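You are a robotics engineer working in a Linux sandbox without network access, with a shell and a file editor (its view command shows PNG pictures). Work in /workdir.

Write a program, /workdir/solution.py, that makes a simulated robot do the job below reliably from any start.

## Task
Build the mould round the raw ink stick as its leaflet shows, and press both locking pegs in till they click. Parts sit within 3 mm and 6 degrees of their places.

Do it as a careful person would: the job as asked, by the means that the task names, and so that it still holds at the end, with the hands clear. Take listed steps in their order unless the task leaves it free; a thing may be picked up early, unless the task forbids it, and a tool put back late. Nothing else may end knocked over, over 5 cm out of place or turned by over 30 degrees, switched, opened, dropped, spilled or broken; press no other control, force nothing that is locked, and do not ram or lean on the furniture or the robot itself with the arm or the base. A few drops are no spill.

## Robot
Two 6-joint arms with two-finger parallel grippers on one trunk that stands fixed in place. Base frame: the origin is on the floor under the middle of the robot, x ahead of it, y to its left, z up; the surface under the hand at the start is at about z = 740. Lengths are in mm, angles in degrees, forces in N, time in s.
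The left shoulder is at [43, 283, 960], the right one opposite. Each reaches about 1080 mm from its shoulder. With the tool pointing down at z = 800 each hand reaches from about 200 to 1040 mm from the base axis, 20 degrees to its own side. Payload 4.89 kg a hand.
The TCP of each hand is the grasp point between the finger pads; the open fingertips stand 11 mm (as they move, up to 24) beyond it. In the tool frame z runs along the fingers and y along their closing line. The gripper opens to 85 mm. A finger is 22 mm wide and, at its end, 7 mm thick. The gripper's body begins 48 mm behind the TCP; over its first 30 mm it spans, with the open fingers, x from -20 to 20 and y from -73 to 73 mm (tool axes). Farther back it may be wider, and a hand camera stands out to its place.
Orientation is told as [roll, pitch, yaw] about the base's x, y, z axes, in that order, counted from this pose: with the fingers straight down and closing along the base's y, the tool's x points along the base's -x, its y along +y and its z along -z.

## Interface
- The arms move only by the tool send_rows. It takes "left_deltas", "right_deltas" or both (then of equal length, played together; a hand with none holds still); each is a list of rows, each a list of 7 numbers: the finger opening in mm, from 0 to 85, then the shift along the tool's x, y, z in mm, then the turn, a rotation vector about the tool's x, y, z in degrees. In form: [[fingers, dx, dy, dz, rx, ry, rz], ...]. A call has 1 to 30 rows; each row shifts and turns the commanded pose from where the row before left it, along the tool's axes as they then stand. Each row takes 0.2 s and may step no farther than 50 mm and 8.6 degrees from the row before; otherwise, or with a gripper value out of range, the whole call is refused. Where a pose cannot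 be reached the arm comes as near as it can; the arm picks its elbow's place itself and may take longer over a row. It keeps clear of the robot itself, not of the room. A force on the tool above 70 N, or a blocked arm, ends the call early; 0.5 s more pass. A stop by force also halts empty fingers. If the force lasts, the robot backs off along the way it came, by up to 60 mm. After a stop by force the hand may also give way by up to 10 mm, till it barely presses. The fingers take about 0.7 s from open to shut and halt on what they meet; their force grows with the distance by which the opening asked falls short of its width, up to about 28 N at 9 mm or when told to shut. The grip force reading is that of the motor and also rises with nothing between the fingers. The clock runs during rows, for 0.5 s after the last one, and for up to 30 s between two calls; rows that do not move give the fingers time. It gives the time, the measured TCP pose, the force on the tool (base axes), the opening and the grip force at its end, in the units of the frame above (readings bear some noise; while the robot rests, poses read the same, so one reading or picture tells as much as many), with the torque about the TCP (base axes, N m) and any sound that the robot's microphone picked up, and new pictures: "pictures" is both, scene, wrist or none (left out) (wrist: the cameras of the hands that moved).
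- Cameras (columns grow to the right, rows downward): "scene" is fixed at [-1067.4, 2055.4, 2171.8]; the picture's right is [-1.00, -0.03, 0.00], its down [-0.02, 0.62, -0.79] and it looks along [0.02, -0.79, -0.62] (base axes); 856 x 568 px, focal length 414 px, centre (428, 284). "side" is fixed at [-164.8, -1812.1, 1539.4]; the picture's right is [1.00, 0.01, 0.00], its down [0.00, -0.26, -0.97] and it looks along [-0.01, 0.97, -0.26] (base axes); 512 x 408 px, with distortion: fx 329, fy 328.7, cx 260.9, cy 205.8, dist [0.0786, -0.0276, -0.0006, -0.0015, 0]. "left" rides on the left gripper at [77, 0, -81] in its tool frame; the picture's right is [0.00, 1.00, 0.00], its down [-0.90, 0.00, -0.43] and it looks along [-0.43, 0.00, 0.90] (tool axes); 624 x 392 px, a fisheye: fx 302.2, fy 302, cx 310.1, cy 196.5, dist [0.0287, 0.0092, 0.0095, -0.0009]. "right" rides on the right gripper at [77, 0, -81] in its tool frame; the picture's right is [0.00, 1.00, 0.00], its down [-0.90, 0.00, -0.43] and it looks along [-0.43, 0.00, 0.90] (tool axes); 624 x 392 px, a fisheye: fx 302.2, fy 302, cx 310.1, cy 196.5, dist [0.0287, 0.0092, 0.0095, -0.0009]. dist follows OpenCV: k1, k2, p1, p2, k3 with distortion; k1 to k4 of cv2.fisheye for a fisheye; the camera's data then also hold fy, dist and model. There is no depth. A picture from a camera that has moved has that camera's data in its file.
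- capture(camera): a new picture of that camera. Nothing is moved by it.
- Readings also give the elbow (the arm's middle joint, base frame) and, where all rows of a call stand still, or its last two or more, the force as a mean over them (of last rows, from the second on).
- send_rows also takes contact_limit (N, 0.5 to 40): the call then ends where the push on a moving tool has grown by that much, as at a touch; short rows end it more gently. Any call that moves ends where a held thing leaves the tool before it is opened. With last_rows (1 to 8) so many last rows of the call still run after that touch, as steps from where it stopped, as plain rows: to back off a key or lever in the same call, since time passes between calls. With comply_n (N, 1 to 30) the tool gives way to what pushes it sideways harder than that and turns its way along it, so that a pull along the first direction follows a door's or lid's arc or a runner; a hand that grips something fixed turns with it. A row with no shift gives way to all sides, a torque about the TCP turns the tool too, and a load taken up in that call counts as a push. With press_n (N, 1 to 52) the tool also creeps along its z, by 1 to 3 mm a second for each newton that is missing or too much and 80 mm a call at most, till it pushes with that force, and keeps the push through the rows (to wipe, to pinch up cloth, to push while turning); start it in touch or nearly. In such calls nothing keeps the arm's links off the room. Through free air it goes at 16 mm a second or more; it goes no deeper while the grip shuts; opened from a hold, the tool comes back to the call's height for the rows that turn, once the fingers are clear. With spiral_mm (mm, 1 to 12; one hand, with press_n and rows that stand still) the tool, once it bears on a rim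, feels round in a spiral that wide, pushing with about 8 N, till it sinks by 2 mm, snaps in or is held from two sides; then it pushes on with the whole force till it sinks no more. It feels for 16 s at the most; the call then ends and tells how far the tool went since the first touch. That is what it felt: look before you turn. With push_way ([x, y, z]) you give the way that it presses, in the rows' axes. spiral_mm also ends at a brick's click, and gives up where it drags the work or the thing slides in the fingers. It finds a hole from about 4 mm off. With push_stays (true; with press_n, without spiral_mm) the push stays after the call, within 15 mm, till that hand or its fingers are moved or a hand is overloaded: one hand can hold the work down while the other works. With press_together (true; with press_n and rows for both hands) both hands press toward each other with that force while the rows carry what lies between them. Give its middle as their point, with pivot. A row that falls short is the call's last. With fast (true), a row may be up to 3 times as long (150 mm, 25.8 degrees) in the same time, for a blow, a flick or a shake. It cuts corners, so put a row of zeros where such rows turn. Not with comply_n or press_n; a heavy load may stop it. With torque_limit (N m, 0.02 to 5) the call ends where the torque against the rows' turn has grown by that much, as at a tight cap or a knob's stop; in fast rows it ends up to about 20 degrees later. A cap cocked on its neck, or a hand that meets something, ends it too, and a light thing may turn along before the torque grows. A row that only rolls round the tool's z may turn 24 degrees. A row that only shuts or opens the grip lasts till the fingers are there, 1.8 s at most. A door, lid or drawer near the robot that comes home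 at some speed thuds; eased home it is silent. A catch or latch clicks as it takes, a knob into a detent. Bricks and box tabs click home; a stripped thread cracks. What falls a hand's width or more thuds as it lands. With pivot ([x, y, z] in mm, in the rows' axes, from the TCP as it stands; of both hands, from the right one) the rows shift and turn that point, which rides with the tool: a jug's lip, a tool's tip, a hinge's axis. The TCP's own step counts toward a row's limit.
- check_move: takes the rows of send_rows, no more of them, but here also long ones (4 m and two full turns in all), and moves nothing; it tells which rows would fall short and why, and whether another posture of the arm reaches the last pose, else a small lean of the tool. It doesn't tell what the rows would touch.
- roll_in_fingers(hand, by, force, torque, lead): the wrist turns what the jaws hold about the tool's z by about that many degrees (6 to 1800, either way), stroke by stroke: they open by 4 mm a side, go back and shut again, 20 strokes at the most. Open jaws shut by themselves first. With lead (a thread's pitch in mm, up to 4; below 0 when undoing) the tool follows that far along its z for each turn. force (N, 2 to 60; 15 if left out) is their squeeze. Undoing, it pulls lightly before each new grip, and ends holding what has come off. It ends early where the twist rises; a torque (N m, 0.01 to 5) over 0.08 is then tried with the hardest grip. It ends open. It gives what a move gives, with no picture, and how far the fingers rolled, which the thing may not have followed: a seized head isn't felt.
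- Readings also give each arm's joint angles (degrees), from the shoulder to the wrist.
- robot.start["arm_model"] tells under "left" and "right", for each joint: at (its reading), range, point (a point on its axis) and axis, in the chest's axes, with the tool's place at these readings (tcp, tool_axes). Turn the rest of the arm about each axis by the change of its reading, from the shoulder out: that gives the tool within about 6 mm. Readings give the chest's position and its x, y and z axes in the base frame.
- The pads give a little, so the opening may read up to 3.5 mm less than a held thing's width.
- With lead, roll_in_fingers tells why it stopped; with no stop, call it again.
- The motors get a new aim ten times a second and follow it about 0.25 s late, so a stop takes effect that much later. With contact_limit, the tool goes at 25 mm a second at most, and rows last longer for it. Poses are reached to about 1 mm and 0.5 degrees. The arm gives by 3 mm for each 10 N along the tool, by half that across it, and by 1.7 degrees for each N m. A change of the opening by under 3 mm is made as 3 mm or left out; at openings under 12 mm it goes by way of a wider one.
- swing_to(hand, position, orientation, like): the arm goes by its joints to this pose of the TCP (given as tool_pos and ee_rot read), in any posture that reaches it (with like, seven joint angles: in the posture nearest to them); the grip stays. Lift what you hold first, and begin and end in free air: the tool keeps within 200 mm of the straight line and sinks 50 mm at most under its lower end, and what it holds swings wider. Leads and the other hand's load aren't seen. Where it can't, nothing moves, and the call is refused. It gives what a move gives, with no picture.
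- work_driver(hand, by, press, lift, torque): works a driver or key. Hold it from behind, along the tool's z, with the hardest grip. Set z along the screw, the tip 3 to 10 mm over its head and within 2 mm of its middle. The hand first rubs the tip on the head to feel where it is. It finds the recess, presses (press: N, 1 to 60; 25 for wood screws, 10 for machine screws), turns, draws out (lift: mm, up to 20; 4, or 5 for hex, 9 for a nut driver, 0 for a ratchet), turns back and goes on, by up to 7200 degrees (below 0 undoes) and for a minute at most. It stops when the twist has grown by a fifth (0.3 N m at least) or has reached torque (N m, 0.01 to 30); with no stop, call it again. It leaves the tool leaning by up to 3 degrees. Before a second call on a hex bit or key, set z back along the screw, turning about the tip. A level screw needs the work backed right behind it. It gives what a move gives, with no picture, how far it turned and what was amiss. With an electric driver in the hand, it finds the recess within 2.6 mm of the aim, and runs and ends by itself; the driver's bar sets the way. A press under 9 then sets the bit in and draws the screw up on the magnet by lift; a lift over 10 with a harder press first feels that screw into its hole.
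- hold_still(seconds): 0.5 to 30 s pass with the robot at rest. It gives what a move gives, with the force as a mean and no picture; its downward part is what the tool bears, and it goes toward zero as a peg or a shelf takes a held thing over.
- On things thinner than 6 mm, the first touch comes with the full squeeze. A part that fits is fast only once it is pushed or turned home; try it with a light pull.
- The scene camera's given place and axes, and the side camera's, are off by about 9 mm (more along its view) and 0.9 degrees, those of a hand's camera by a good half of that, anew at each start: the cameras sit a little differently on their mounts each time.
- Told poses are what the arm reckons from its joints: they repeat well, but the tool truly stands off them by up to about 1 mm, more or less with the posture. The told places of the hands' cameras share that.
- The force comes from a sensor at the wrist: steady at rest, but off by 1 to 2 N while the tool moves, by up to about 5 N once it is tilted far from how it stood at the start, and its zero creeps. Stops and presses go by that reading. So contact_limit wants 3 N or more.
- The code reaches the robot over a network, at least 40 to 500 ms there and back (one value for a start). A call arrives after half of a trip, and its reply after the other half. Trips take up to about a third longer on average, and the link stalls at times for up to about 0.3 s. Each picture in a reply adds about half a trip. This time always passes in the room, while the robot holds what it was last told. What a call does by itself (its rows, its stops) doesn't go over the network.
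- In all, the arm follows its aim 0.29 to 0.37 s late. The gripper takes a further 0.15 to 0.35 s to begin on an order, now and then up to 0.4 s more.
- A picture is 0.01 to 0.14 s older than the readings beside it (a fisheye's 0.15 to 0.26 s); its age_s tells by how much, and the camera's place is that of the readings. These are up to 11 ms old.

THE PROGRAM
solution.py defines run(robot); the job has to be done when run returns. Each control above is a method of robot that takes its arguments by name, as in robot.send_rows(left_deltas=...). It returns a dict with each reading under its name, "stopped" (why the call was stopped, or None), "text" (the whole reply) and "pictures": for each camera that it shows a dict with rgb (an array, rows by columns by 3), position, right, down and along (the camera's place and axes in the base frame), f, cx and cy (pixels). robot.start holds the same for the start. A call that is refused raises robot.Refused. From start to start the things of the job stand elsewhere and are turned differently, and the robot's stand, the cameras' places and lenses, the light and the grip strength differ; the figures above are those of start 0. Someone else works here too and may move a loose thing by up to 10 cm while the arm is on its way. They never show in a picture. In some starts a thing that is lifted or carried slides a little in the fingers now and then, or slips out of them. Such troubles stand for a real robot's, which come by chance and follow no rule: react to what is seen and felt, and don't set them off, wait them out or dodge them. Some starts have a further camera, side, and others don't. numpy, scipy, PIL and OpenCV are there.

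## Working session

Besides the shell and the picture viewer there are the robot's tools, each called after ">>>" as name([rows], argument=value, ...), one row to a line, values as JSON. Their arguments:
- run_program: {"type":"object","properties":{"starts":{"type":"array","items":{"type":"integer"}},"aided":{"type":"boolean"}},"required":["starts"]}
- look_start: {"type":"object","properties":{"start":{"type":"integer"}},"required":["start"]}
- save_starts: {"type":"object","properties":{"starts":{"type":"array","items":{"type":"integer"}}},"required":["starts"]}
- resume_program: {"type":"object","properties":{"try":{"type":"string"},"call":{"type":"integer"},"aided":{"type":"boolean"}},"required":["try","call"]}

Start 0 reads:
time: 0.0
left_tool_pos: [652.4, 212.6, 1058.9]
left_ee_rot: [0.0, 0.1, 0.0]
left_wrist_force: [0.0, 0.0, 0.0]
left_wrist_torque: [0.0, 0.0, 0.0]
left_opening: 85.1
left_grasp_force: 0.0
left_joint angles: [7.0, 17.4, 0.0, 82.1, 99.4, 90.0, 6.9]
left_elbow: [185.1, 397.7, 1365.9]
right_tool_pos: [570.1, -308.7, 1061.6]
right_ee_rot: [0.0, 0.0, 0.0]
right_wrist_force: [0.0, 0.0, 0.0]
right_wrist_torque: [0.0, 0.0, 0.0]
right_opening: 85.1
right_grasp_force: 0.1
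right_joint angles: [-2.6, 2.8, 0.0, 99.1, 101.9, 90.0, -2.6]
right_elbow: [80.8, -414.2, 1383.9]
chest position: [0.2, 0.0, 960.0]
chest axes: [[1.0, 0.0, 0.0], [0.0, 1.0, 0.0], [0.0, 0.0, 1.0]]
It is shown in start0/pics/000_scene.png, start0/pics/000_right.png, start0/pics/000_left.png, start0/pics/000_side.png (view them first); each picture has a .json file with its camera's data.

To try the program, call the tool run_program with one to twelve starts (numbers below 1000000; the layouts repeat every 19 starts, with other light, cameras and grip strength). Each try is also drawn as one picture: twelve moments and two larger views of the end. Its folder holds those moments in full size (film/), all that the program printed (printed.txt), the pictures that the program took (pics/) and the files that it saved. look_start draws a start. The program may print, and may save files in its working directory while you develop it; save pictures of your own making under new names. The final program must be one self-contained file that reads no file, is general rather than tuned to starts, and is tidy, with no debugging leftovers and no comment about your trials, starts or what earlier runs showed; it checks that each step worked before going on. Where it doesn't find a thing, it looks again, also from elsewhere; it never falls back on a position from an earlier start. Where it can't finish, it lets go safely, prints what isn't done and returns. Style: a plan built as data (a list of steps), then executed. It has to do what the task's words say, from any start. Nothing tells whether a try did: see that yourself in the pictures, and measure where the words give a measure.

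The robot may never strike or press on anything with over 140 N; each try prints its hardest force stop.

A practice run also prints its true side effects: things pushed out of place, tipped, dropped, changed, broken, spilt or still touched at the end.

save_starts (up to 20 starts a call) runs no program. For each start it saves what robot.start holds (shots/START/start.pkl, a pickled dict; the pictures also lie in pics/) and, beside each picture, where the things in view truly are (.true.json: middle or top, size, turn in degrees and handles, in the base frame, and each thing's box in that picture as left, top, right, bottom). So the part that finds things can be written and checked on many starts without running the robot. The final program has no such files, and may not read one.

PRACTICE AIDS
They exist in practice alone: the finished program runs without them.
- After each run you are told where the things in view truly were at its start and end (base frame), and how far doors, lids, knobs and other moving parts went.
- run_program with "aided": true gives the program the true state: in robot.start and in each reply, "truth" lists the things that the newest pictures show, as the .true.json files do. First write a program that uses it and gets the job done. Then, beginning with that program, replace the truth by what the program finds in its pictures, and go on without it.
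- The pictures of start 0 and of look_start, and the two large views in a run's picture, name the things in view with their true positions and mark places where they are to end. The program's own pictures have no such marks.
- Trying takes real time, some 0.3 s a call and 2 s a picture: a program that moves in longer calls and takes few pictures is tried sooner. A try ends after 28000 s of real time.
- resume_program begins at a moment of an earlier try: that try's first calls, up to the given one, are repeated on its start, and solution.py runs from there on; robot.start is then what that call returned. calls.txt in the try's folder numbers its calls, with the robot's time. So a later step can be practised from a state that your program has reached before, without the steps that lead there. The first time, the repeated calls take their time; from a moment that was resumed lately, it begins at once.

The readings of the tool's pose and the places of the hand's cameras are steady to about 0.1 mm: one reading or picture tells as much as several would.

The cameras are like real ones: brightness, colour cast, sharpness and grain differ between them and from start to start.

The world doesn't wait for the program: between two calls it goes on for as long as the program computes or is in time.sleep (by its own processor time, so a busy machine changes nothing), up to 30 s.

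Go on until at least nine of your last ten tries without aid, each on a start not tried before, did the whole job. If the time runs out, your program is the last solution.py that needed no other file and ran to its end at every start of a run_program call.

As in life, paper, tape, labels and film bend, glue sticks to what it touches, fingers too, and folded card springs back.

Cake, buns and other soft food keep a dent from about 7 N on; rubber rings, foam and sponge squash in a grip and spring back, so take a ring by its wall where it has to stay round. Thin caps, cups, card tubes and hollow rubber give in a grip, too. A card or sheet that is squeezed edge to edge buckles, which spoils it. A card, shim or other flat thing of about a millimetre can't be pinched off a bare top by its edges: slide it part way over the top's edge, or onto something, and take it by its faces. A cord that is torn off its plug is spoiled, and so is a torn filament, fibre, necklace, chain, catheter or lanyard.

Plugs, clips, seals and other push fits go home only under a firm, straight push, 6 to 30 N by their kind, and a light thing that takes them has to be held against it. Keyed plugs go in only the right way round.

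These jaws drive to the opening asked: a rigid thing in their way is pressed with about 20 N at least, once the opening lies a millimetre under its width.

```bash
cd /workdir; ls -laR . | head -50; for f in start0/pics/*.json; do echo $f; cat $f; echo; done; nproc; free -g; python3 -c "import cv2, scipy, numpy; print(cv2.__version__, scipy.__version__, numpy.__version__)"; pip list 2>/dev/null
```

```text
.:
total 16
drwxr-xr-x  4 agent agent 4096 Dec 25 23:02 .
drwxr-xr-x 22 root  root  4096 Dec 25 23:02 ..
drwxr-xr-x  2 agent agent 4096 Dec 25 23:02 pics
drwxr-xr-x  3 agent agent 4096 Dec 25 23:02 start0

./pics:
total 8
drwxr-xr-x 2 agent agent 4096 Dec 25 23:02 .
drwxr-xr-x 4 agent agent 4096 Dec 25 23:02 ..

./start0:
total 12
drwxr-xr-x 3 agent agent 4096 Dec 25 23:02 .
drwxr-xr-x 4 agent agent 4096 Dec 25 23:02 ..
drwxr-xr-x 2 agent agent 4096 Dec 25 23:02 pics

./start0/pics:
total 1676
drwxr-xr-x 2 agent agent   4096 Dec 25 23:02 .
drwxr-xr-x 3 agent agent   4096 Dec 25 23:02 ..
-rw-r--r-- 1 agent agent    267 Jan  1  1970 000_left.json
-rw-r--r-- 1 agent agent 344413 Jan  1  1970 000_left.png
-rw-r--r-- 1 agent agent    270 Jan  1  1970 000_right.json
-rw-r--r-- 1 agent agent 368538 Jan  1  1970 000_right.png
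-rw-r--r-- 1 agent agent    200 Jan  1  1970 000_scene.json
-rw-r--r-- 1 agent agent 669511 Jan  1  1970 000_scene.png
-rw-r--r-- 1 agent agent    278 Jan  1  1970 000_side.json
-rw-r--r-- 1 agent agent 303037 Jan  1  1970 000_side.png
start0/pics/000_left.json
{"position": [576.1, 213.2, 1140.6], "right": [0.0013, 1.0, -0.0003], "down": [0.903, -0.001, 0.4296], "along": [0.4296, -0.0008, -0.903], "f": 302.2, "cx": 310.1, "cy": 196.5, "fy": 302.0, "dist": [0.0287, 0.0092, 0.0095, -0.0009], "model": "fisheye", "age_s": 0.23}
start0/pics/000_right.json
{"position": [492.0, -309.1, 1143.7], "right": [0.0005, 1.0, 0.0007], "down": [0.9024, -0.0008, 0.4308], "along": [0.4308, 0.0003, -0.9024], "f": 302.2, "cx": 310.1, "cy": 196.5, "fy": 302.0, "dist": [0.0287, 0.0092, 0.0095, -0.0009], "model": "fisheye", "age_s": 0.238}
start0/pics/000_scene.json
{"position": [-1067.4, 2055.4, 2171.8], "right": [-0.9995, -0.0302, 0.0], "down": [-0.0186, 0.6155, -0.7879], "along": [0.0238, -0.7876, -0.6158], "f": 414.4, "cx": 428.0, "cy": 284.0, "age_s": 0.047}
start0/pics/000_side.json
{"position": [-164.8, -1812.1, 1539.4], "right": [0.9999, 0.0105, 0.0], "down": [0.0027, -0.2566, -0.9665], "along": [-0.0102, 0.9665, -0.2566], "f": 329.0, "cx": 260.9, "cy": 205.8, "fy": 328.7, "dist": [0.0786, -0.0276, -0.0006, -0.0015, 0], "model": "radial", "age_s": 0.045}
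2
               total        used        free      shared  buff/cache   available
Mem:               3           0           3           0           0           3
Swap:              0           0           0
4.12.0 1.16.1 2.3.5
```

View /workdir/start0/pics/000_scene.png

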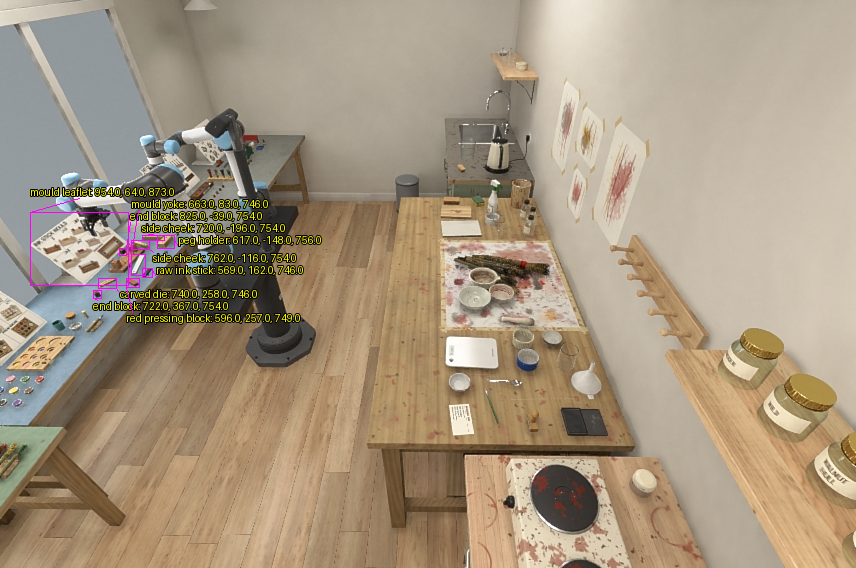

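View /workdir/start0/pics/000_right.png

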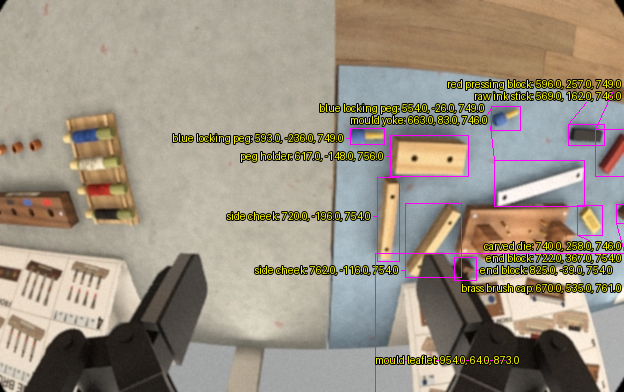

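View /workdir/start0/pics/000_left.png

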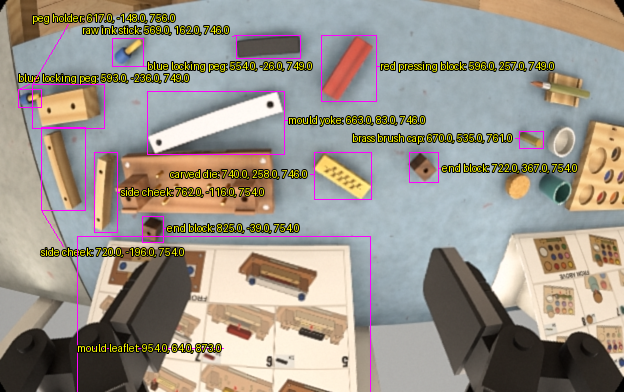

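View /workdir/start0/pics/000_side.png

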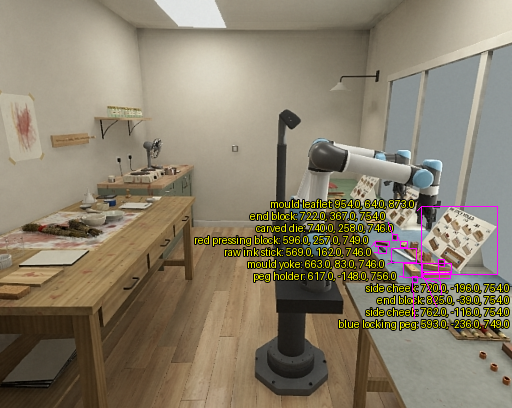

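>>> save_starts(starts=[0,1,2,3,4,5,6,7,8,9,10,11,12,13,14,15,16,17,18])

```text
shots/0: start.pkl, pics/000_scene.true.json, pics/000_right.true.json, pics/000_left.true.json, pics/000_side.true.json
shots/1: start.pkl, pics/000_scene.true.json, pics/000_right.true.json, pics/000_left.true.json, pics/000_side.true.json
shots/2: start.pkl, pics/000_scene.true.json, pics/000_right.true.json, pics/000_left.true.json, pics/000_side.true.json
shots/3: start.pkl, pics/000_scene.true.json, pics/000_right.true.json, pics/000_left.true.json, pics/000_side.true.json
shots/4: start.pkl, pics/000_scene.true.json, pics/000_right.true.json, pics/000_left.true.json, pics/000_side.true.json
shots/5: start.pkl, pics/000_scene.true.json, pics/000_right.true.json, pics/000_left.true.json, pics/000_side.true.json
shots/6: start.pkl, pics/000_scene.true.json, pics/000_right.true.json, pics/000_left.true.json, pics/000_side.true.json
shots/7: start.pkl, pics/000_scene.true.json, pics/000_right.true.json, pics/000_left.true.json, pics/000_side.true.json
shots/8: start.pkl, pics/000_scene.true.json, pics/000_right.true.json, pics/000_left.true.json, pics/000_side.true.json
shots/9: start.pkl, pics/000_scene.true.json, pics/000_right.true.json, pics/000_left.true.json, pics/000_side.true.json
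shots/10: start.pkl, pics/000_scene.true.json, pics/000_right.true.json, pics/000_left.true.json, pics/000_side.true.json
shots/11: start.pkl, pics/000_scene.true.json, pics/000_right.true.json, pics/000_left.true.json, pics/000_side.true.json
shots/12: start.pkl, pics/000_scene.true.json, pics/000_right.true.json, pics/000_left.true.json, pics/000_side.true.json
shots/13: start.pkl, pics/000_scene.true.json, pics/000_right.true.json, pics/000_left.true.json, pics/000_side.true.json
shots/14: start.pkl, pics/000_scene.true.json, pics/000_right.true.json, pics/000_left.true.json, pics/000_side.true.json
shots/15: start.pkl, pics/000_scene.true.json, pics/000_right.true.json, pics/000_left.true.json, pics/000_side.true.json
shots/16: start.pkl, pics/000_scene.true.json, pics/000_right.true.json, pics/000_left.true.json, pics/000_side.true.json
shots/17: start.pkl, pics/000_scene.true.json, pics/000_right.true.json, pics/000_left.true.json, pics/000_side.true.json
shots/18: start.pkl, pics/000_scene.true.json, pics/000_right.true.json, pics/000_left.true.json, pics/000_side.true.json
```

```bash
cd /workdir; ls -R shots/0; cat shots/0/pics/000_left.true.json; echo; cat shots/0/pics/000_right.true.json; python3 -c "
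import pickle
s=pickle.load(open('shots/0/start.pkl','rb'))
for k,v in s.items():
    if k!='pictures': print(k, ':', v)
    else:
        for c,p in v.items(): print(c, {a:(b if a!='rgb' else b.shape) for a,b in p.items()})
"
```

```text
shots/0:
pics
start.pkl

shots/0/pics:
000_left.json
000_left.png
000_left.true.json
000_right.json
000_right.png
000_right.true.json
000_scene.json
000_scene.png
000_scene.true.json
000_side.json
000_side.png
000_side.true.json
{"time_s": 0.0, "things": [{"name": "carved die", "centre": [740.0, 258.0, 746.0], "size": [80.0, 24.0, 12.0], "yaw": -124.0, "tilt": 0, "foot_top_z": [740.0, 752.0], "box": [314, 152, 371, 199]}, {"name": "end block", "centre": [722.0, 367.0, 754.0], "size": [24.0, 24.0, 28.0], "yaw": -42.0, "tilt": 0, "foot_top_z": [740.0, 768.0], "box": [409, 152, 438, 182]}, {"name": "side cheek", "centre": [720.0, -196.0, 754.0], "size": [130.0, 16.0, 28.0], "yaw": -179.0, "tilt": 0, "foot_top_z": [740.0, 768.0], "box": [41, 127, 85, 210]}, {"name": "end block", "centre": [825.0, -39.0, 754.0], "size": [24.0, 24.0, 28.0], "yaw": -19.0, "tilt": 0, "foot_top_z": [740.0, 768.0], "box": [142, 216, 163, 242]}, {"name": "side cheek", "centre": [762.0, -116.0, 754.0], "size": [130.0, 16.0, 28.0], "yaw": 157.0, "tilt": 0, "foot_top_z": [740.0, 768.0], "box": [94, 152, 117, 232]}, {"name": "raw ink stick", "centre": [569.0, 162.0, 746.0], "size": [77.0, 22.0, 12.0], "yaw": 92.0, "tilt": 0, "foot_top_z": [740.0, 752.0], "box": [236, 35, 300, 58]}, {"name": "red pressing block", "centre": [596.0, 257.0, 749.0], "size": [80.0, 24.0, 18.0], "yaw": -31.0, "tilt": 0, "foot_top_z": [740.0, 758.0], "box": [321, 35, 376, 101]}, {"name": "mould yoke", "centre": [663.0, 83.0, 746.0], "size": [192.0, 26.0, 12.0], "yaw": 105.0, "tilt": 0, "foot_top_z":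 [740.0, 752.0], "box": [147, 91, 284, 154]}, {"name": "blue locking peg", "centre": [593.0, -236.0, 749.0], "size": [19.0, 19.0, 44.0], "yaw": -179.0, "tilt": 90, "foot_top_z": [738.0, 760.0], "box": [18, 89, 41, 107]}, {"name": "blue locking peg", "centre": [554.0, -26.0, 749.0], "size": [19.0, 19.0, 44.0], "yaw": 117.0, "tilt": 90, "foot_top_z": [740.0, 759.0], "box": [112, 38, 143, 66]}, {"name": "peg holder", "centre": [617.0, -148.0, 756.0], "size": [100.0, 44.0, 32.0], "yaw": -90.0, "tilt": 0, "foot_top_z": [740.0, 772.0], "box": [32, 84, 104, 128]}, {"name": "mould leaflet", "centre": [954.0, 64.0, 873.0], "size": [420.0, 193.0, 265.0], "yaw": -89.0, "tilt": 0, "foot_top_z": [740.0, 1005.0], "box": [77, 236, 370, 455]}, {"name": "brass brush cap", "centre": [670.0, 535.0, 761.0], "size": [13.0, 13.0, 42.0], "yaw": -90.0, "tilt": 0, "foot_top_z": [740.0, 782.0], "box": [519, 131, 543, 148]}]}
{"time_s": 0.0, "things": [{"name": "carved die", "centre": [740.0, 258.0, 746.0], "size": [80.0, 24.0, 12.0], "yaw": -124.0, "tilt": 0, "foot_top_z": [740.0, 752.0], "box": [577, 205, 602, 235]}, {"name": "end block", "centre": [722.0, 367.0, 754.0], "size": [24.0, 24.0, 28.0], "yaw": -42.0, "tilt": 0, "foot_top_z": [740.0, 768.0], "box": [616, 204, 634, 223]}, {"name": "side cheek", "centre": [720.0, -196.0, 754.0], "size": [130.0, 16.0, 28.0], "yaw": -179.0, "tilt": 0, "foot_top_z": [740.0, 768.0], "box": [377, 177, 399, 261]}, {"name": "end block", "centre": [825.0, -39.0, 754.0], "size": [24.0, 24.0, 28.0], "yaw": -19.0, "tilt": 0, "foot_top_z": [740.0, 768.0], "box": [454, 257, 476, 280]}, {"name": "side cheek", "centre": [762.0, -116.0, 754.0], "size": [130.0, 16.0, 28.0], "yaw": 157.0, "tilt": 0, "foot_top_z": [740.0, 768.0], "box": [405, 203, 461, 277]}, {"name": "raw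 ink stick", "centre": [569.0, 162.0, 746.0], "size": [77.0, 22.0, 12.0], "yaw": 92.0, "tilt": 0, "foot_top_z": [740.0, 752.0], "box": [568, 124, 604, 145]}, {"name": "red pressing block", "centre": [596.0, 257.0, 749.0], "size": [80.0, 24.0, 18.0], "yaw": -31.0, "tilt": 0, "foot_top_z": [740.0, 758.0], "box": [595, 129, 632, 176]}, {"name": "mould yoke", "centre": [663.0, 83.0, 746.0], "size": [192.0, 26.0, 12.0], "yaw": 105.0, "tilt": 0, "foot_top_z": [740.0, 752.0], "box": [494, 160, 584, 206]}, {"name": "blue locking peg", "centre": [593.0, -236.0, 749.0], "size": [19.0, 19.0, 44.0], "yaw": -179.0, "tilt": 90, "foot_top_z": [738.0, 760.0], "box": [350, 128, 384, 144]}, {"name": "blue locking peg", "centre": [554.0, -26.0, 749.0], "size": [19.0, 19.0, 44.0], "yaw": 117.0, "tilt": 90, "foot_top_z": [740.0, 759.0], "box": [491, 106, 520, 130]}, {"name": "peg holder", "centre": [617.0, -148.0, 756.0], "size": [100.0, 44.0, 32.0], "yaw": -90.0, "tilt": 0, "foot_top_z": [740.0, 772.0], "box": [390, 135, 468, 176]}, {"name": "mould leaflet", "centre": [954.0, 64.0, 873.0], "size": [420.0, 193.0, 265.0], "yaw": -89.0, "tilt": 0, "foot_top_z": [740.0, 1005.0], "box": [375, 253, 642, 465]}, {"name": "brass brush cap", "centre": [670.0, 535.0, 761.0], "size": [13.0, 13.0, 42.0], "yaw": -90.0, "tilt": 0, "foot_top_z": [740.0, 782.0], "box": [664, 187, 677, 199]}]}stopped : None
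text : time: 0.0
left_tool_pos: [652.4, 212.6, 1058.9]
left_ee_rot: [0.0, 0.1, 0.0]
left_wrist_force: [0.0, 0.0, 0.0]
left_wrist_torque: [0.0, 0.0, 0.0]
left_opening: 85.1
left_grasp_force: 0.0
left_joint angles: [7.0, 17.4, 0.0, 82.1, 99.4, 90.0, 6.9]
left_elbow: [185.1, 397.7, 1365.9]
right_tool_pos: [570.1, -308.7, 1061.6]
right_ee_rot: [0.0, 0.0, 0.0]
right_wrist_force: [0.0, 0.0, 0.0]
right_wrist_torque: [0.0, 0.0, 0.0]
right_opening: 85.1
right_grasp_force: 0.1
right_joint angles: [-2.6, 2.8, 0.0, 99.1, 101.9, 90.0, -2.6]
right_elbow: [80.8, -414.2, 1383.9]
chest position: [0.2, 0.0, 960.0]
chest axes: [[1.0, 0.0, 0.0], [0.0, 1.0, 0.0], [0.0, 0.0, 1.0]]
time : 0.0
left_tool_pos : [652.4, 212.6, 1058.9]
left_ee_rot : [0.0, 0.1, 0.0]
left_wrist_force : [0.0, 0.0, 0.0]
left_wrist_torque : [0.0, 0.0, 0.0]
left_opening : 85.1
left_grasp_force : 0.0
left_joint angles : [7.0, 17.4, 0.0, 82.1, 99.4, 90.0, 6.9]
left_elbow : [185.1, 397.7, 1365.9]
right_tool_pos : [570.1, -308.7, 1061.6]
right_ee_rot : [0.0, 0.0, 0.0]
right_wrist_force : [0.0, 0.0, 0.0]
right_wrist_torque : [0.0, 0.0, 0.0]
right_opening : 85.1
right_grasp_force : 0.1
right_joint angles : [-2.6, 2.8, 0.0, 99.1, 101.9, 90.0, -2.6]
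right_elbow : [80.8, -414.2, 1383.9]
chest position : [0.2, 0.0, 960.0]
chest axes : [[1.0, 0.0, 0.0], [0.0, 1.0, 0.0], [0.0, 0.0, 1.0]]
scene {'position': array([-1067.4,  2055.4,  2171.8]), 'right': array([-0.9995, -0.0302,  0.    ]), 'down': array([-0.0186,  0.6155, -0.7879]), 'along': array([ 0.0238, -0.7876, -0.6158]), 'f': 414.4, 'cx': 428.0, 'cy': 284.0, 'age_s': 0.047, 'rgb': (568, 856, 3)}
right {'position': array([ 492. , -309.1, 1143.7]), 'right': array([5.e-04, 1.e+00, 7.e-04]), 'down': array([ 9.024e-01, -8.000e-04,  4.308e-01]), 'along': array([ 4.308e-01,  3.000e-04, -9.024e-01]), 'f': 302.2, 'cx': 310.1, 'cy': 196.5, 'fy': 302.0, 'dist': array([ 0.0287,  0.0092,  0.0095, -0.0009]), 'model': 'fisheye', 'age_s': 0.238, 'rgb': (392, 624, 3)}
left {'position': array([ 576.1,  213.2, 1140.6]), 'right': array([ 1.3e-03,  1.0e+00, -3.0e-04]), 'down': array([ 0.903 , -0.001 ,  0.4296]), 'along': array([ 4.296e-01, -8.000e-04, -9.030e-01]), 'f': 302.2, 'cx': 310.1, 'cy': 196.5, 'fy': 302.0, 'dist': array([ 0.0287,  0.0092,  0.0095, -0.0009]), 'model': 'fisheye', 'age_s': 0.23, 'rgb': (392, 624, 3)}
side {'position': array([ -164.8, -1812.1,  1539.4]), 'right': array([0.9999, 0.0105, 0.    ]), 'down': array([ 0.0027, -0.2566, -0.9665]), 'along': array([-0.0102,  0.9665, -0.2566]), 'f': 329.0, 'cx': 260.9, 'cy': 205.8, 'fy': 328.7, 'dist': array([ 0.0786, -0.0276, -0.0006, -0.0015,  0.    ]), 'model': 'radial', 'age_s': 0.045, 'rgb': (408, 512, 3)}
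arm_model : {'left': {'at': [6.95, 17.36, 0.0, 82.14, 99.44, 89.98, 6.91], 'range': [[-170.0, 170.0], [-95.0, 112.0], [0.0, 0.0], [2.0, 164.0], [-66.0, 273.0], [-170.0, 170.0], [-175.0, 175.0]], 'point': [[60.0, 420.0, 0.0], [43.3, 283.0, 0.0], [43.3, 283.0, 0.0], [185.1, 397.7, 405.6], [568.8, 350.9, 340.9], [553.5, 224.8, 340.9], [652.6, 212.7, 240.8]], 'axis': [[0.0, 0.0, -1.0], [0.1211, 0.9926, 0.0], [0.0, 0.0, 0.0], [0.1211, 0.9926, 0.0], [-0.1211, -0.9926, 0.0], [0.9926, -0.1211, -0.0012], [0.0012, 0.0002, 1.0]], 'slides': [False, False, False, False, False, False, False], 'tcp': [652.4, 212.7, 98.7], 'tool_axes': [[-1.0, 0.0008, 0.0012], [0.0008, 1.0, -0.0002], [-0.0012, -0.0002, -1.0]]}, 'right': {'at': [-2.59, 2.8, 0.0, 99.08, 101.88, 89.96, -2.59], 'range': [[-170.0, 170.0], [-95.0, 112.0], [0.0, 0.0], [2.0, 164.0], [-66.0, 273.0], [-170.0, 170.0], [-175.0, 175.0]], 'point': [[60.0, -420.0, 0.0], [66.2, -282.1, 0.0], [66.2, -282.1, 0.0], [81.1, -413.9, 424.5], [464.3, -431.3, 343.8], [470.0, -304.4, 343.8], [569.9, -308.9, 243.8]], 'axis': [[0.0, 0.0, 1.0], [0.0452, 0.999, 0.0], [0.0, 0.0, 0.0], [0.0452, 0.999, 0.0], [-0.0452, -0.999, 0.0], [-0.999, 0.0452, -0.0001], [0.0001, 0.0007, -1.0]], 'slides': [False, False, False, False, False, False, False], 'tcp': [570.0, -308.8, 101.8], 'tool_axes': [[-1.0, -0.0001, -0.0001], [-0.0001, 1.0, 0.0007], [0.0001, 0.0007, -1.0]]}}
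```

```bash
cd /workdir; mkdir -p view; cat > mont.py <<'E'
import sys, cv2, numpy as np
def mont(files, out, cols=2, scale=1.0):
    ims=[cv2.imread(f) for f in files]
    ims=[cv2.resize(i,None,fx=scale,fy=scale,interpolation=cv2.INTER_CUBIC) for i in ims]
    h=max(i.shape[0] for i in ims); w=max(i.shape[1] for i in ims)
    rows=(len(ims)+cols-1)//cols
    M=np.zeros((rows*h,cols*w,3),np.uint8)
    for k,i in enumerate(ims):
        M[(k//cols)*h:(k//cols)*h+i.shape[0],(k%cols)*w:(k%cols)*w+i.shape[1]]=i
    cv2.imwrite(out,M)
if __name__=='__main__':
    mont(sys.argv[4:],sys.argv[1],int(sys.argv[2]),float(sys.argv[3]))
E
python3 mont.py view/a.png 2 1 $(for s in 1 2 3 4; do echo shots/$s/pics/000_right.png shots/$s/pics/000_left.png; done)
python3 - <<'E'
import json,glob,pickle
for s in range(19):
    T={}
    for f in glob.glob(f'shots/{s}/pics/*.true.json'):
        for t in json.load(open(f))['things']:
            T[(t['name'],tuple(t['centre']))]=t
    st=pickle.load(open(f'shots/{s}/start.pkl','rb'))
    print('---',s, st['left_tool_pos'], st['right_tool_pos'], st['chest position'])
    for k in sorted(T):
        t=T[k]; print('   ',t['name'],[int(x) for x in t['centre']],[int(x) for x in t['size']],int(t['yaw']),t['tilt'],{a:b for a,b in t.items() if a not in('name','centre','size','yaw','tilt','box','foot_top_z')} or '')
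    if s>=5: break
E
```

```text
--- 0 [652.4, 212.6, 1058.9] [570.1, -308.7, 1061.6] [0.2, 0.0, 960.0]
    blue locking peg [554, -26, 749] [19, 19, 44] 117 90 
    blue locking peg [593, -236, 749] [19, 19, 44] -179 90 
    brass brush cap [670, 535, 761] [13, 13, 42] -90 0 
    carved die [740, 258, 746] [80, 24, 12] -124 0 
    end block [722, 367, 754] [24, 24, 28] -42 0 
    end block [825, -39, 754] [24, 24, 28] -19 0 
    mould leaflet [954, 64, 873] [420, 193, 265] -89 0 
    mould yoke [663, 83, 746] [192, 26, 12] 105 0 
    peg holder [617, -148, 756] [100, 44, 32] -90 0 
    raw ink stick [569, 162, 746] [77, 22, 12] 92 0 
    red pressing block [596, 257, 749] [80, 24, 18] -31 0 
    side cheek [720, -196, 754] [130, 16, 28] -179 0 
    side cheek [762, -116, 754] [130, 16, 28] 157 0 
--- 1 [617.5, 207.2, 1044.0] [522.4, -204.3, 1071.9] [-0.0, 0.1, 959.8]
    blue locking peg [519, 130, 749] [19, 19, 44] 139 90 
    blue locking peg [615, -362, 749] [19, 19, 44] 82 90 
    brass brush cap [620, 385, 761] [13, 13, 42] -90 0 
    carved die [617, 249, 746] [80, 24, 12] -67 0 
    cork stopper [697, 387, 751] [40, 40, 22] -90 0 
    end block [506, 217, 754] [24, 24, 28] -63 0 
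    end block [601, 29, 754] [24, 24, 28] -156 0 
    mould yoke [492, -276, 746] [192, 26, 12] 85 0 
    peg holder [567, -298, 756] [100, 44, 32] -90 0 
    pocket brush [539, 435, 752] [13, 13, 126] 0 90 
    raw ink stick [764, -11, 746] [77, 22, 12] 104 0 
    red pressing block [545, -33, 749] [80, 24, 18] 15 0 
    side cheek [550, -144, 754] [130, 16, 28] 175 0 
    side cheek [717, -295, 754] [130, 16, 28] 2 0 
    teal water pot [697, 465, 761] [40, 40, 42] -90 0 
    white mixing dish [620, 462, 749] [48, 48, 18] -90 0 
--- 2 [543.6, 340.8, 1089.8] [545.9, -128.0, 1079.1] [-0.0, 0.0, 960.1]
    blue locking peg [638, 290, 749] [19, 19, 44] -173 90 
    blue locking peg [678, -117, 749] [19, 19, 44] -63 90 
    brass brush cap [620, 535, 761] [13, 13, 42] -90 0 
    brush rest [540, 600, 746] [70, 44, 11] -90 0 
    carved die [597, 198, 746] [80, 24, 12] -158 0 
    cork stopper [697, 537, 751] [40, 40, 22] -90 0 
    end block [644, 349, 754] [24, 24, 28] 43 0 
    end block [716, 195, 754] [24, 24, 28] -169 0 
    mould yoke [554, 70, 746] [192, 26, 12] -157 0 
    peg holder [567, -148, 756] [100, 44, 32] -90 0 
    pocket brush [539, 585, 752] [13, 13, 126] 0 90 
    raw ink stick [516, 287, 746] [77, 22, 12] 48 0 
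    red pressing block [784, 370, 749] [80, 24, 18] 12 0 
    side cheek [657, -256, 754] [130, 16, 28] 49 0 
    side cheek [749, -159, 754] [130, 16, 28] 93 0 
    white mixing dish [620, 612, 749] [48, 48, 18] -90 0 
--- 3 [637.0, 211.3, 1056.2] [664.3, -308.3, 1039.4] [0.1, -0.0, 960.0]
    blue locking peg [510, -298, 749] [19, 19, 44] -163 90 
    blue locking peg [542, -57, 749] [19, 19, 44] 179 90 
    brass brush cap [620, 485, 761] [13, 13, 42] -90 0 
    carved die [679, 339, 746] [80, 24, 12] 40 0 
    cork stopper [697, 487, 751] [40, 40, 22] -90 0 
    end block [476, 5, 754] [24, 24, 28] -178 0 
    end block [530, 227, 754] [24, 24, 28] 111 0 
    mould leaflet [906, -17, 873] [420, 193, 265] -91 0 
    mould yoke [600, 121, 746] [192, 26, 12] 89 0 
    peg holder [567, -198, 756] [100, 44, 32] -90 0 
    raw ink stick [529, 165, 746] [77, 22, 12] 13 0 
    red pressing block [734, 187, 749] [80, 24, 18] -89 0 
    side cheek [725, -179, 754] [130, 16, 28] -29 0 
    side cheek [740, -293, 754] [130, 16, 28] -49 0 
--- 4 [659.9, 341.1, 1070.9] [582.2, -284.4, 1094.8] [0.1, -0.1, 960.0]
    blue locking peg [561, -6, 749] [19, 19, 44] -139 90 
    blue locking peg [827, 41, 749] [19, 19, 44] -169 90 
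    brass brush cap [670, 535, 761] [13, 13, 42] -90 0 
    brush rest [590, 600, 746] [70, 44, 11] -90 0 
    carved die [799, 251, 746] [80, 24, 12] 121 0 
    cork stopper [747, 537, 751] [40, 40, 22] -90 0 
    end block [647, 263, 754] [24, 24, 28] -117 0 
    end block [719, 329, 754] [24, 24, 28] -174 0 
    mould yoke [587, 129, 746] [192, 26, 12] 44 0 
    peg holder [617, -148, 756] [100, 44, 32] -90 0 
    pocket brush [589, 585, 752] [13, 13, 126] 0 90 
    raw ink stick [676, 399, 746] [77, 22, 12] 122 0 
    red pressing block [724, 226, 749] [80, 24, 18] -65 0 
    side cheek [772, -235, 754] [130, 16, 28] -177 0 
    side cheek [791, -134, 754] [130, 16, 28] 110 0 
    white mixing dish [670, 612, 749] [48, 48, 18] -90 0 
--- 5 [661.4, 413.8, 1104.5] [543.8, -136.9, 1077.6] [0.0, 0.2, 959.9]
    blue locking peg [662, 210, 749] [19, 19, 44] 97 90 
    blue locking peg [712, -260, 749] [19, 19, 44] -56 90 
    brass brush cap [670, 485, 761] [13, 13, 42] -90 0 
    carved die [571, 216, 746] [80, 24, 12] 38 0 
    cork stopper [747, 487, 751] [40, 40, 22] -90 0 
    end block [545, 80, 754] [24, 24, 28] -139 0 
    end block [818, -34, 754] [24, 24, 28] -35 0 
    mould yoke [624, -2, 746] [192, 26, 12] -99 0 
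    peg holder [617, -198, 756] [100, 44, 32] -90 0 
    pocket brush [589, 535, 752] [13, 13, 126] 0 90 
    raw ink stick [733, 292, 746] [77, 22, 12] -67 0 
    red pressing block [799, 237, 749] [80, 24, 18] -89 0 
    side cheek [740, -147, 754] [130, 16, 28] 2 0 
    side cheek [814, -262, 754] [130, 16, 28] 174 0 
    teal water pot [747, 565, 761] [40, 40, 42] -90 0 
    white mixing dish [670, 562, 749] [48, 48, 18] -90 0 
```

View /workdir/view/a.png

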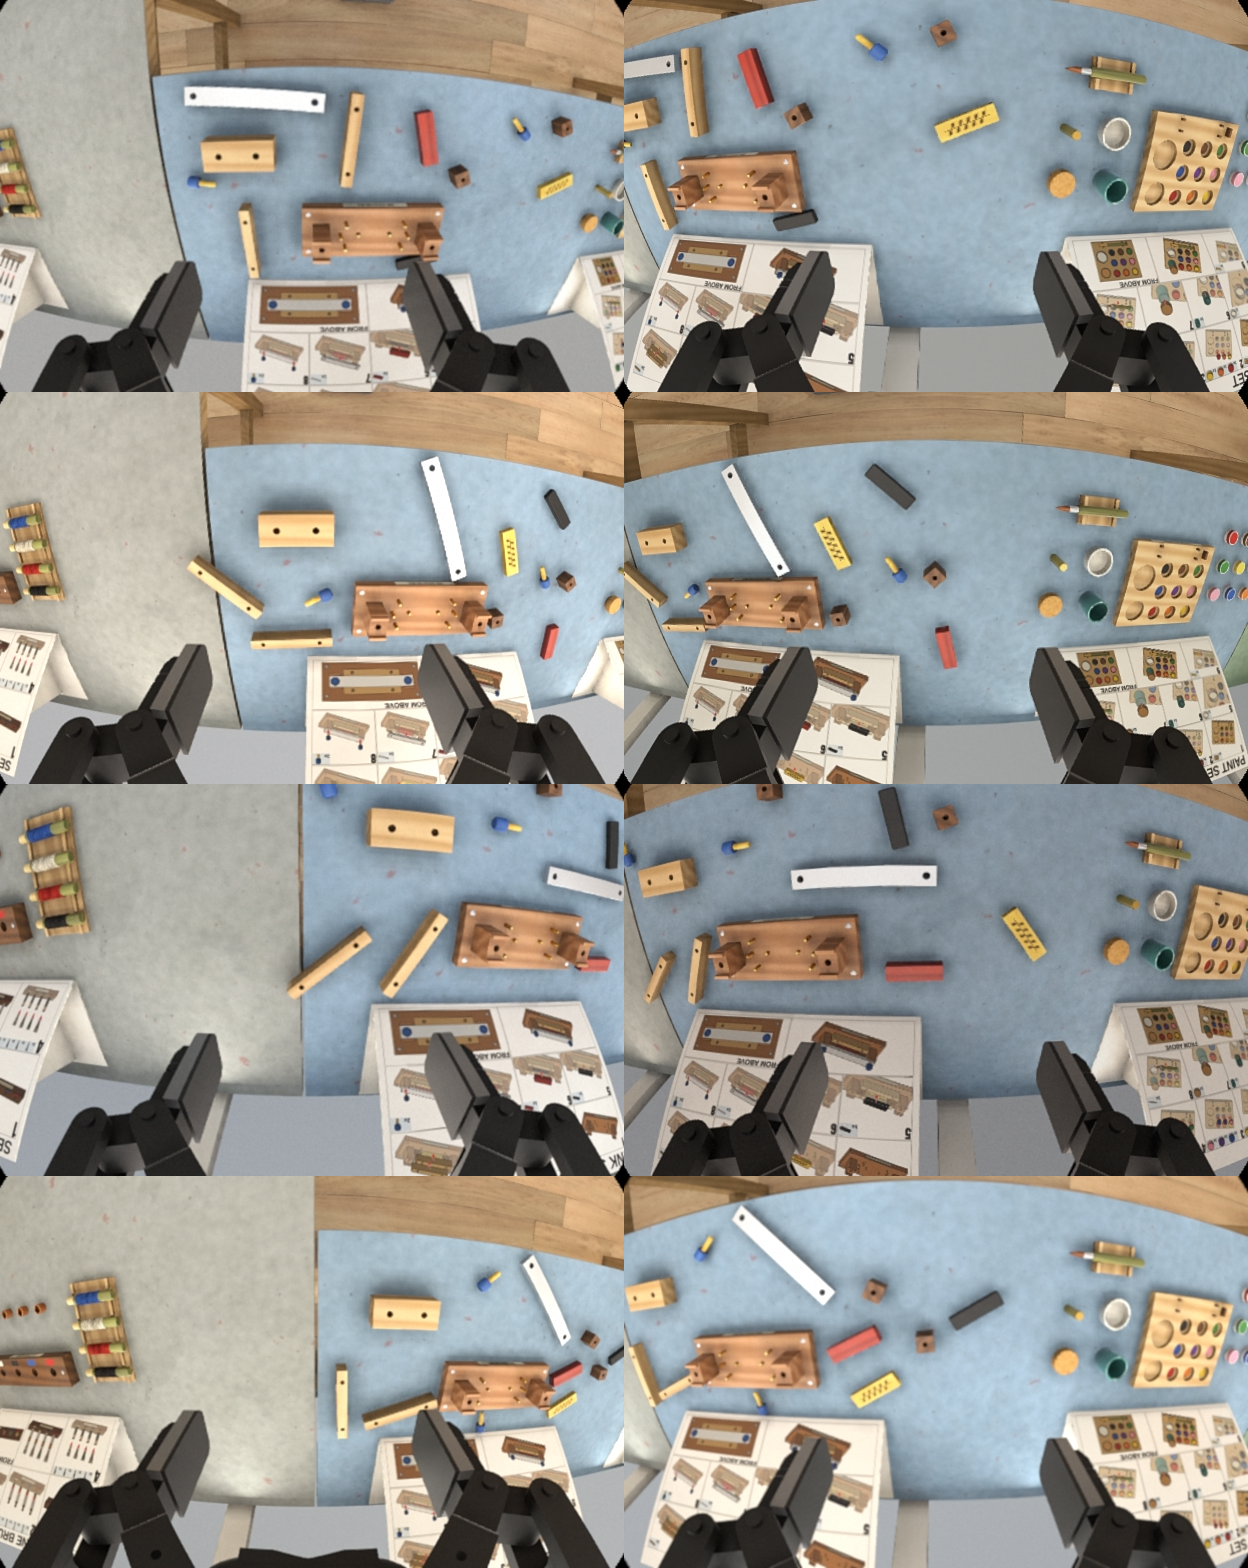

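```bash
cd /workdir; python3 - <<'E'
import json,glob,pickle
names=['carved die','end block','side cheek','raw ink stick','red pressing block','mould yoke','blue locking peg','peg holder','mould leaflet']
alln=set()
for s in range(19):
    T={}
    for f in glob.glob(f'shots/{s}/pics/*.true.json'):
        for t in json.load(open(f))['things']:
            T[(t['name'],tuple(t['centre']))]=t; alln.add(t['name'])
    st=pickle.load(open(f'shots/{s}/start.pkl','rb'))
    print('---',s, st['left_tool_pos'], st['right_tool_pos'], list(st['pictures']))
    print('   ', '; '.join(f"{T[k]['name'].split()[-1]} {[int(x) for x in T[k]['centre']]} {int(T[k]['yaw'])}"+(f" t{T[k]['tilt']}" if T[k]['tilt'] else '') for k in sorted(T) if k[0] in names))
print(alln)
E
python3 mont.py view/a.png 2 1 $(for s in 5 6 7 8; do echo shots/$s/pics/000_right.png shots/$s/pics/000_left.png; done)
```

```text
--- 0 [652.4, 212.6, 1058.9] [570.1, -308.7, 1061.6] ['scene', 'right', 'left', 'side']
    peg [554, -26, 749] 117 t90; peg [593, -236, 749] -179 t90; die [740, 258, 746] -124; block [722, 367, 754] -42; block [825, -39, 754] -19; leaflet [954, 64, 873] -89; yoke [663, 83, 746] 105; holder [617, -148, 756] -90; stick [569, 162, 746] 92; block [596, 257, 749] -31; cheek [720, -196, 754] -179; cheek [762, -116, 754] 157
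--- 1 [617.5, 207.2, 1044.0] [522.4, -204.3, 1071.9] ['scene', 'right', 'left', 'side']
    peg [519, 130, 749] 139 t90; peg [615, -362, 749] 82 t90; die [617, 249, 746] -67; block [506, 217, 754] -63; block [601, 29, 754] -156; yoke [492, -276, 746] 85; holder [567, -298, 756] -90; stick [764, -11, 746] 104; block [545, -33, 749] 15; cheek [550, -144, 754] 175; cheek [717, -295, 754] 2
--- 2 [543.6, 340.8, 1089.8] [545.9, -128.0, 1079.1] ['scene', 'right', 'left', 'side']
    peg [638, 290, 749] -173 t90; peg [678, -117, 749] -63 t90; die [597, 198, 746] -158; block [644, 349, 754] 43; block [716, 195, 754] -169; yoke [554, 70, 746] -157; holder [567, -148, 756] -90; stick [516, 287, 746] 48; block [784, 370, 749] 12; cheek [657, -256, 754] 49; cheek [749, -159, 754] 93
--- 3 [637.0, 211.3, 1056.2] [664.3, -308.3, 1039.4] ['scene', 'right', 'left', 'side']
    peg [510, -298, 749] -163 t90; peg [542, -57, 749] 179 t90; die [679, 339, 746] 40; block [476, 5, 754] -178; block [530, 227, 754] 111; leaflet [906, -17, 873] -91; yoke [600, 121, 746] 89; holder [567, -198, 756] -90; stick [529, 165, 746] 13; block [734, 187, 749] -89; cheek [725, -179, 754] -29; cheek [740, -293, 754] -49
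--- 4 [659.9, 341.1, 1070.9] [582.2, -284.4, 1094.8] ['scene', 'right', 'left', 'side']
    peg [561, -6, 749] -139 t90; peg [827, 41, 749] -169 t90; die [799, 251, 746] 121; block [647, 263, 754] -117; block [719, 329, 754] -174; yoke [587, 129, 746] 44; holder [617, -148, 756] -90; stick [676, 399, 746] 122; block [724, 226, 749] -65; cheek [772, -235, 754] -177; cheek [791, -134, 754] 110
--- 5 [661.4, 413.8, 1104.5] [543.8, -136.9, 1077.6] ['scene', 'right', 'left', 'side']
    peg [662, 210, 749] 97 t90; peg [712, -260, 749] -56 t90; die [571, 216, 746] 38; block [545, 80, 754] -139; block [818, -34, 754] -35; yoke [624, -2, 746] -99; holder [617, -198, 756] -90; stick [733, 292, 746] -67; block [799, 237, 749] -89; cheek [740, -147, 754] 2; cheek [814, -262, 754] 174
--- 6 [639.4, 268.7, 1100.1] [536.2, -163.2, 1109.8] ['scene', 'right', 'left', 'side']
    peg [782, -159, 749] -94 t90; peg [804, -222, 749] 89 t90; die [665, 303, 746] 136; block [769, 338, 754] 35; block [853, 312, 754] -55; yoke [647, 31, 746] -97; holder [667, -148, 756] -90; stick [737, 235, 746] 7; block [844, 226, 749] 131; cheek [722, 9, 754] -85; cheek [725, -139, 754] -91
--- 7 [574.1, 167.8, 1059.4] [608.6, -251.6, 1020.8] ['scene', 'right', 'left', 'side']
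    peg [512, -350, 749] 121 t90; peg [724, 64, 749] 61 t90; die [579, 207, 746] -81; block [480, 59, 754] -108; block [534, 28, 754] -113; leaflet [873, -115, 873] -90; yoke [599, -101, 746] -102; holder [567, -298, 756] -90; stick [663, 176, 746] 71; block [774, 208, 749] -75; cheek [511, -240, 754] 91; cheek [672, -254, 754] -31
--- 8 [535.0, 166.5, 1103.1] [505.2, -244.3, 1104.9] ['scene', 'right', 'left', 'side']
    peg [501, -139, 749] -115 t90; peg [661, -173, 749] 162 t90; die [591, 134, 746] 0; block [491, 121, 754] -171; block [604, -131, 754] 9; yoke [544, -2, 746] 35; holder [567, -248, 756] -90; stick [699, 269, 746] 144; block [709, 149, 749] -113; cheek [668, -349, 754] 14; cheek [738, -225, 754] -114
--- 9 [665.8, 351.8, 1036.5] [671.4, -259.1, 1052.0] ['scene', 'right', 'left', 'side']
    peg [784, -150, 749] -143 t90; peg [856, -156, 750] -174 t90; die [570, 300, 746] 9; block [602, 53, 754] -67; block [690, 408, 754] -44; leaflet [893, 117, 873] -88; yoke [537, 134, 746] -101; holder [567, -98, 756] -90; stick [555, 391, 746] 108; block [721, 302, 749] -144; cheek [552, -213, 754] 35; cheek [676, -68, 754] -29
--- 10 [582.7, 266.2, 1061.6] [636.3, -276.9, 1086.4] ['scene', 'right', 'left', 'side']
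    peg [610, -340, 749] -171 t90; peg [790, -303, 749] -94 t90; die [669, 306, 746] -65; block [613, 188, 754] 26; block [701, 200, 754] -3; yoke [658, 50, 746] -93; holder [617, -248, 756] -90; stick [576, 24, 746] -133; block [766, 314, 749] 38; cheek [549, -241, 754] -81; cheek [759, -230, 754] -18
--- 11 [556.7, 66.5, 1043.0] [651.1, -404.5, 1005.9] ['scene', 'right', 'left', 'side']
    peg [627, -76, 749] 140 t90; peg [841, -329, 749] -47 t90; die [576, 132, 746] -23; block [622, -7, 754] 125; block [671, 117, 754] -94; leaflet [885, 43, 873] -91; yoke [572, -50, 746] -90; holder [567, -248, 756] -90; stick [502, -118, 746] -94; block [528, 36, 749] -87; cheek [591, -335, 754] -171; cheek [806, -223, 754] -28
--- 12 [557.6, 55.8, 1096.8] [608.5, -490.6, 1086.8] ['scene', 'right', 'left', 'side']
    peg [582, -335, 749] 177 t90; peg [763, -14, 749] 133 t90; die [616, -135, 746] -119; block [644, 104, 754] 27; block [717, 127, 754] 1; yoke [506, -40, 746] -67; holder [567, -248, 756] -90; stick [578, 244, 746] 43; block [727, 176, 749] 179; cheek [488, -251, 754] -87; cheek [676, -276, 754] 60
--- 13 [489.6, 273.3, 1097.4] [562.3, -192.5, 1114.6] ['scene', 'right', 'left', 'side']
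    peg [494, -39, 749] 89 t90; peg [588, 186, 750] 155 t90; die [579, 384, 746] -30; block [506, 110, 754] 165; block [824, 373, 754] -62; yoke [621, 241, 746] -3; holder [567, -148, 756] -90; stick [767, 236, 746] -109; block [499, 54, 749] -8; cheek [590, 76, 754] -105; cheek [793, -193, 754] -168
--- 14 [533.2, 283.8, 1089.2] [655.7, -314.6, 1048.5] ['scene', 'right', 'left', 'side']
    peg [619, 37, 749] 108 t90; peg [633, -222, 750] 166 t90; die [566, 314, 746] 49; block [681, 257, 754] 15; block [755, 219, 754] 140; leaflet [894, -3, 873] -91; yoke [552, 150, 746] 13; holder [567, -148, 756] -90; stick [737, 329, 746] -110; block [506, 56, 749] 133; cheek [572, -2, 754] -87; cheek [766, -37, 754] -92
--- 15 [680.7, 397.0, 1038.5] [545.7, -128.5, 1041.7] ['scene', 'right', 'left', 'side']
    peg [594, 57, 749] 19 t90; peg [676, 126, 749] -111 t90; die [568, 163, 746] -25; block [573, 333, 754] -50; block [585, 259, 754] -6; yoke [671, 266, 746] -90; holder [617, -98, 756] -90; stick [600, 396, 746] -9; block [758, 345, 749] -43; cheek [621, -177, 754] -178; cheek [722, -34, 754] 0
--- 16 [630.2, 174.2, 1023.1] [680.5, -410.3, 1017.3] ['scene', 'right', 'left', 'side']
    peg [480, -321, 749] -123 t90; peg [493, -32, 749] -169 t90; die [541, 204, 746] 120; block [496, 112, 754] -171; block [773, -150, 754] 24; yoke [602, -86, 746] 70; holder [567, -298, 756] -90; stick [504, -180, 746] 111; block [729, 136, 749] -113; cheek [665, -386, 754] 31; cheek [691, -267, 754] -174
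--- 17 [624.8, 236.5, 1024.6] [513.8, -296.9, 1062.2] ['scene', 'right', 'left', 'side']
    peg [812, -204, 749] -152 t90; peg [856, -27, 749] -11 t90; die [932, 219, 746] -167; block [593, 102, 754] 146; block [662, 82, 754] 43; yoke [645, -32, 746] -134; holder [667, -248, 756] -90; stick [674, 166, 746] 92; block [799, 141, 749] -121; cheek [820, -344, 754] 176; cheek [870, -121, 754] 94
--- 18 [576.8, 156.3, 1066.2] [610.3, -269.0, 1106.1] ['scene', 'right', 'left', 'side']
    peg [485, -111, 750] -174 t90; peg [715, -114, 749] 95 t90; die [622, 20, 746] 83; block [771, 115, 754] 11; block [780, 283, 754] 101; leaflet [903, 37, 873] -88; yoke [554, 37, 746] 83; holder [567, -148, 756] -90; stick [603, 392, 746] 74; block [639, 293, 749] 18; cheek [651, -224, 754] 61; cheek [798, -273, 754] -99
{'brass brush cap', 'brush rest', 'red pressing block', 'raw ink stick', 'pocket brush', 'peg holder', 'black-bound cane', 'cork stopper', 'blue-bound cane', 'teal water pot', 'red-bound cane', 'side cheek', 'carved die', 'white mixing dish', 'end block', 'mould leaflet', 'white-bound cane', 'mould yoke', 'blue locking peg', 'cane rest'}
```

>>> look_start(start=3)

```text
time: 0.0
left_tool_pos: [637.0, 211.3, 1056.2]
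left_ee_rot: [0.0, 0.0, 0.1]
left_wrist_force: [0.0, 0.0, 0.0]
left_wrist_torque: [0.0, 0.0, 0.0]
left_opening: 85.2
left_grasp_force: 0.0
left_joint angles: [7.3, 15.5, 0.0, 85.0, 100.4, 90.0, 7.3]
left_elbow: [172.0, 399.0, 1370.3]
right_tool_pos: [664.3, -308.3, 1039.4]
right_ee_rot: [0.0, 0.0, 0.0]
right_wrist_force: [0.0, 0.0, 0.0]
right_wrist_torque: [0.0, 0.0, 0.0]
right_opening: 85.2
right_grasp_force: 0.1
right_joint angles: [-2.1, 16.0, 0.0, 86.8, 102.8, 90.0, -2.2]
right_elbow: [178.1, -417.0, 1368.1]
chest position: [0.1, -0.0, 960.0]
chest axes: [[1.0, 0.0004, 0.0], [-0.0004, 1.0, 0.0], [0.0, 0.0, 1.0]]
pictures: runs/002_start3/pics/000_scene.png, runs/002_start3/pics/000_right.png, runs/002_start3/pics/000_left.png, runs/002_start3/pics/000_side.png
```

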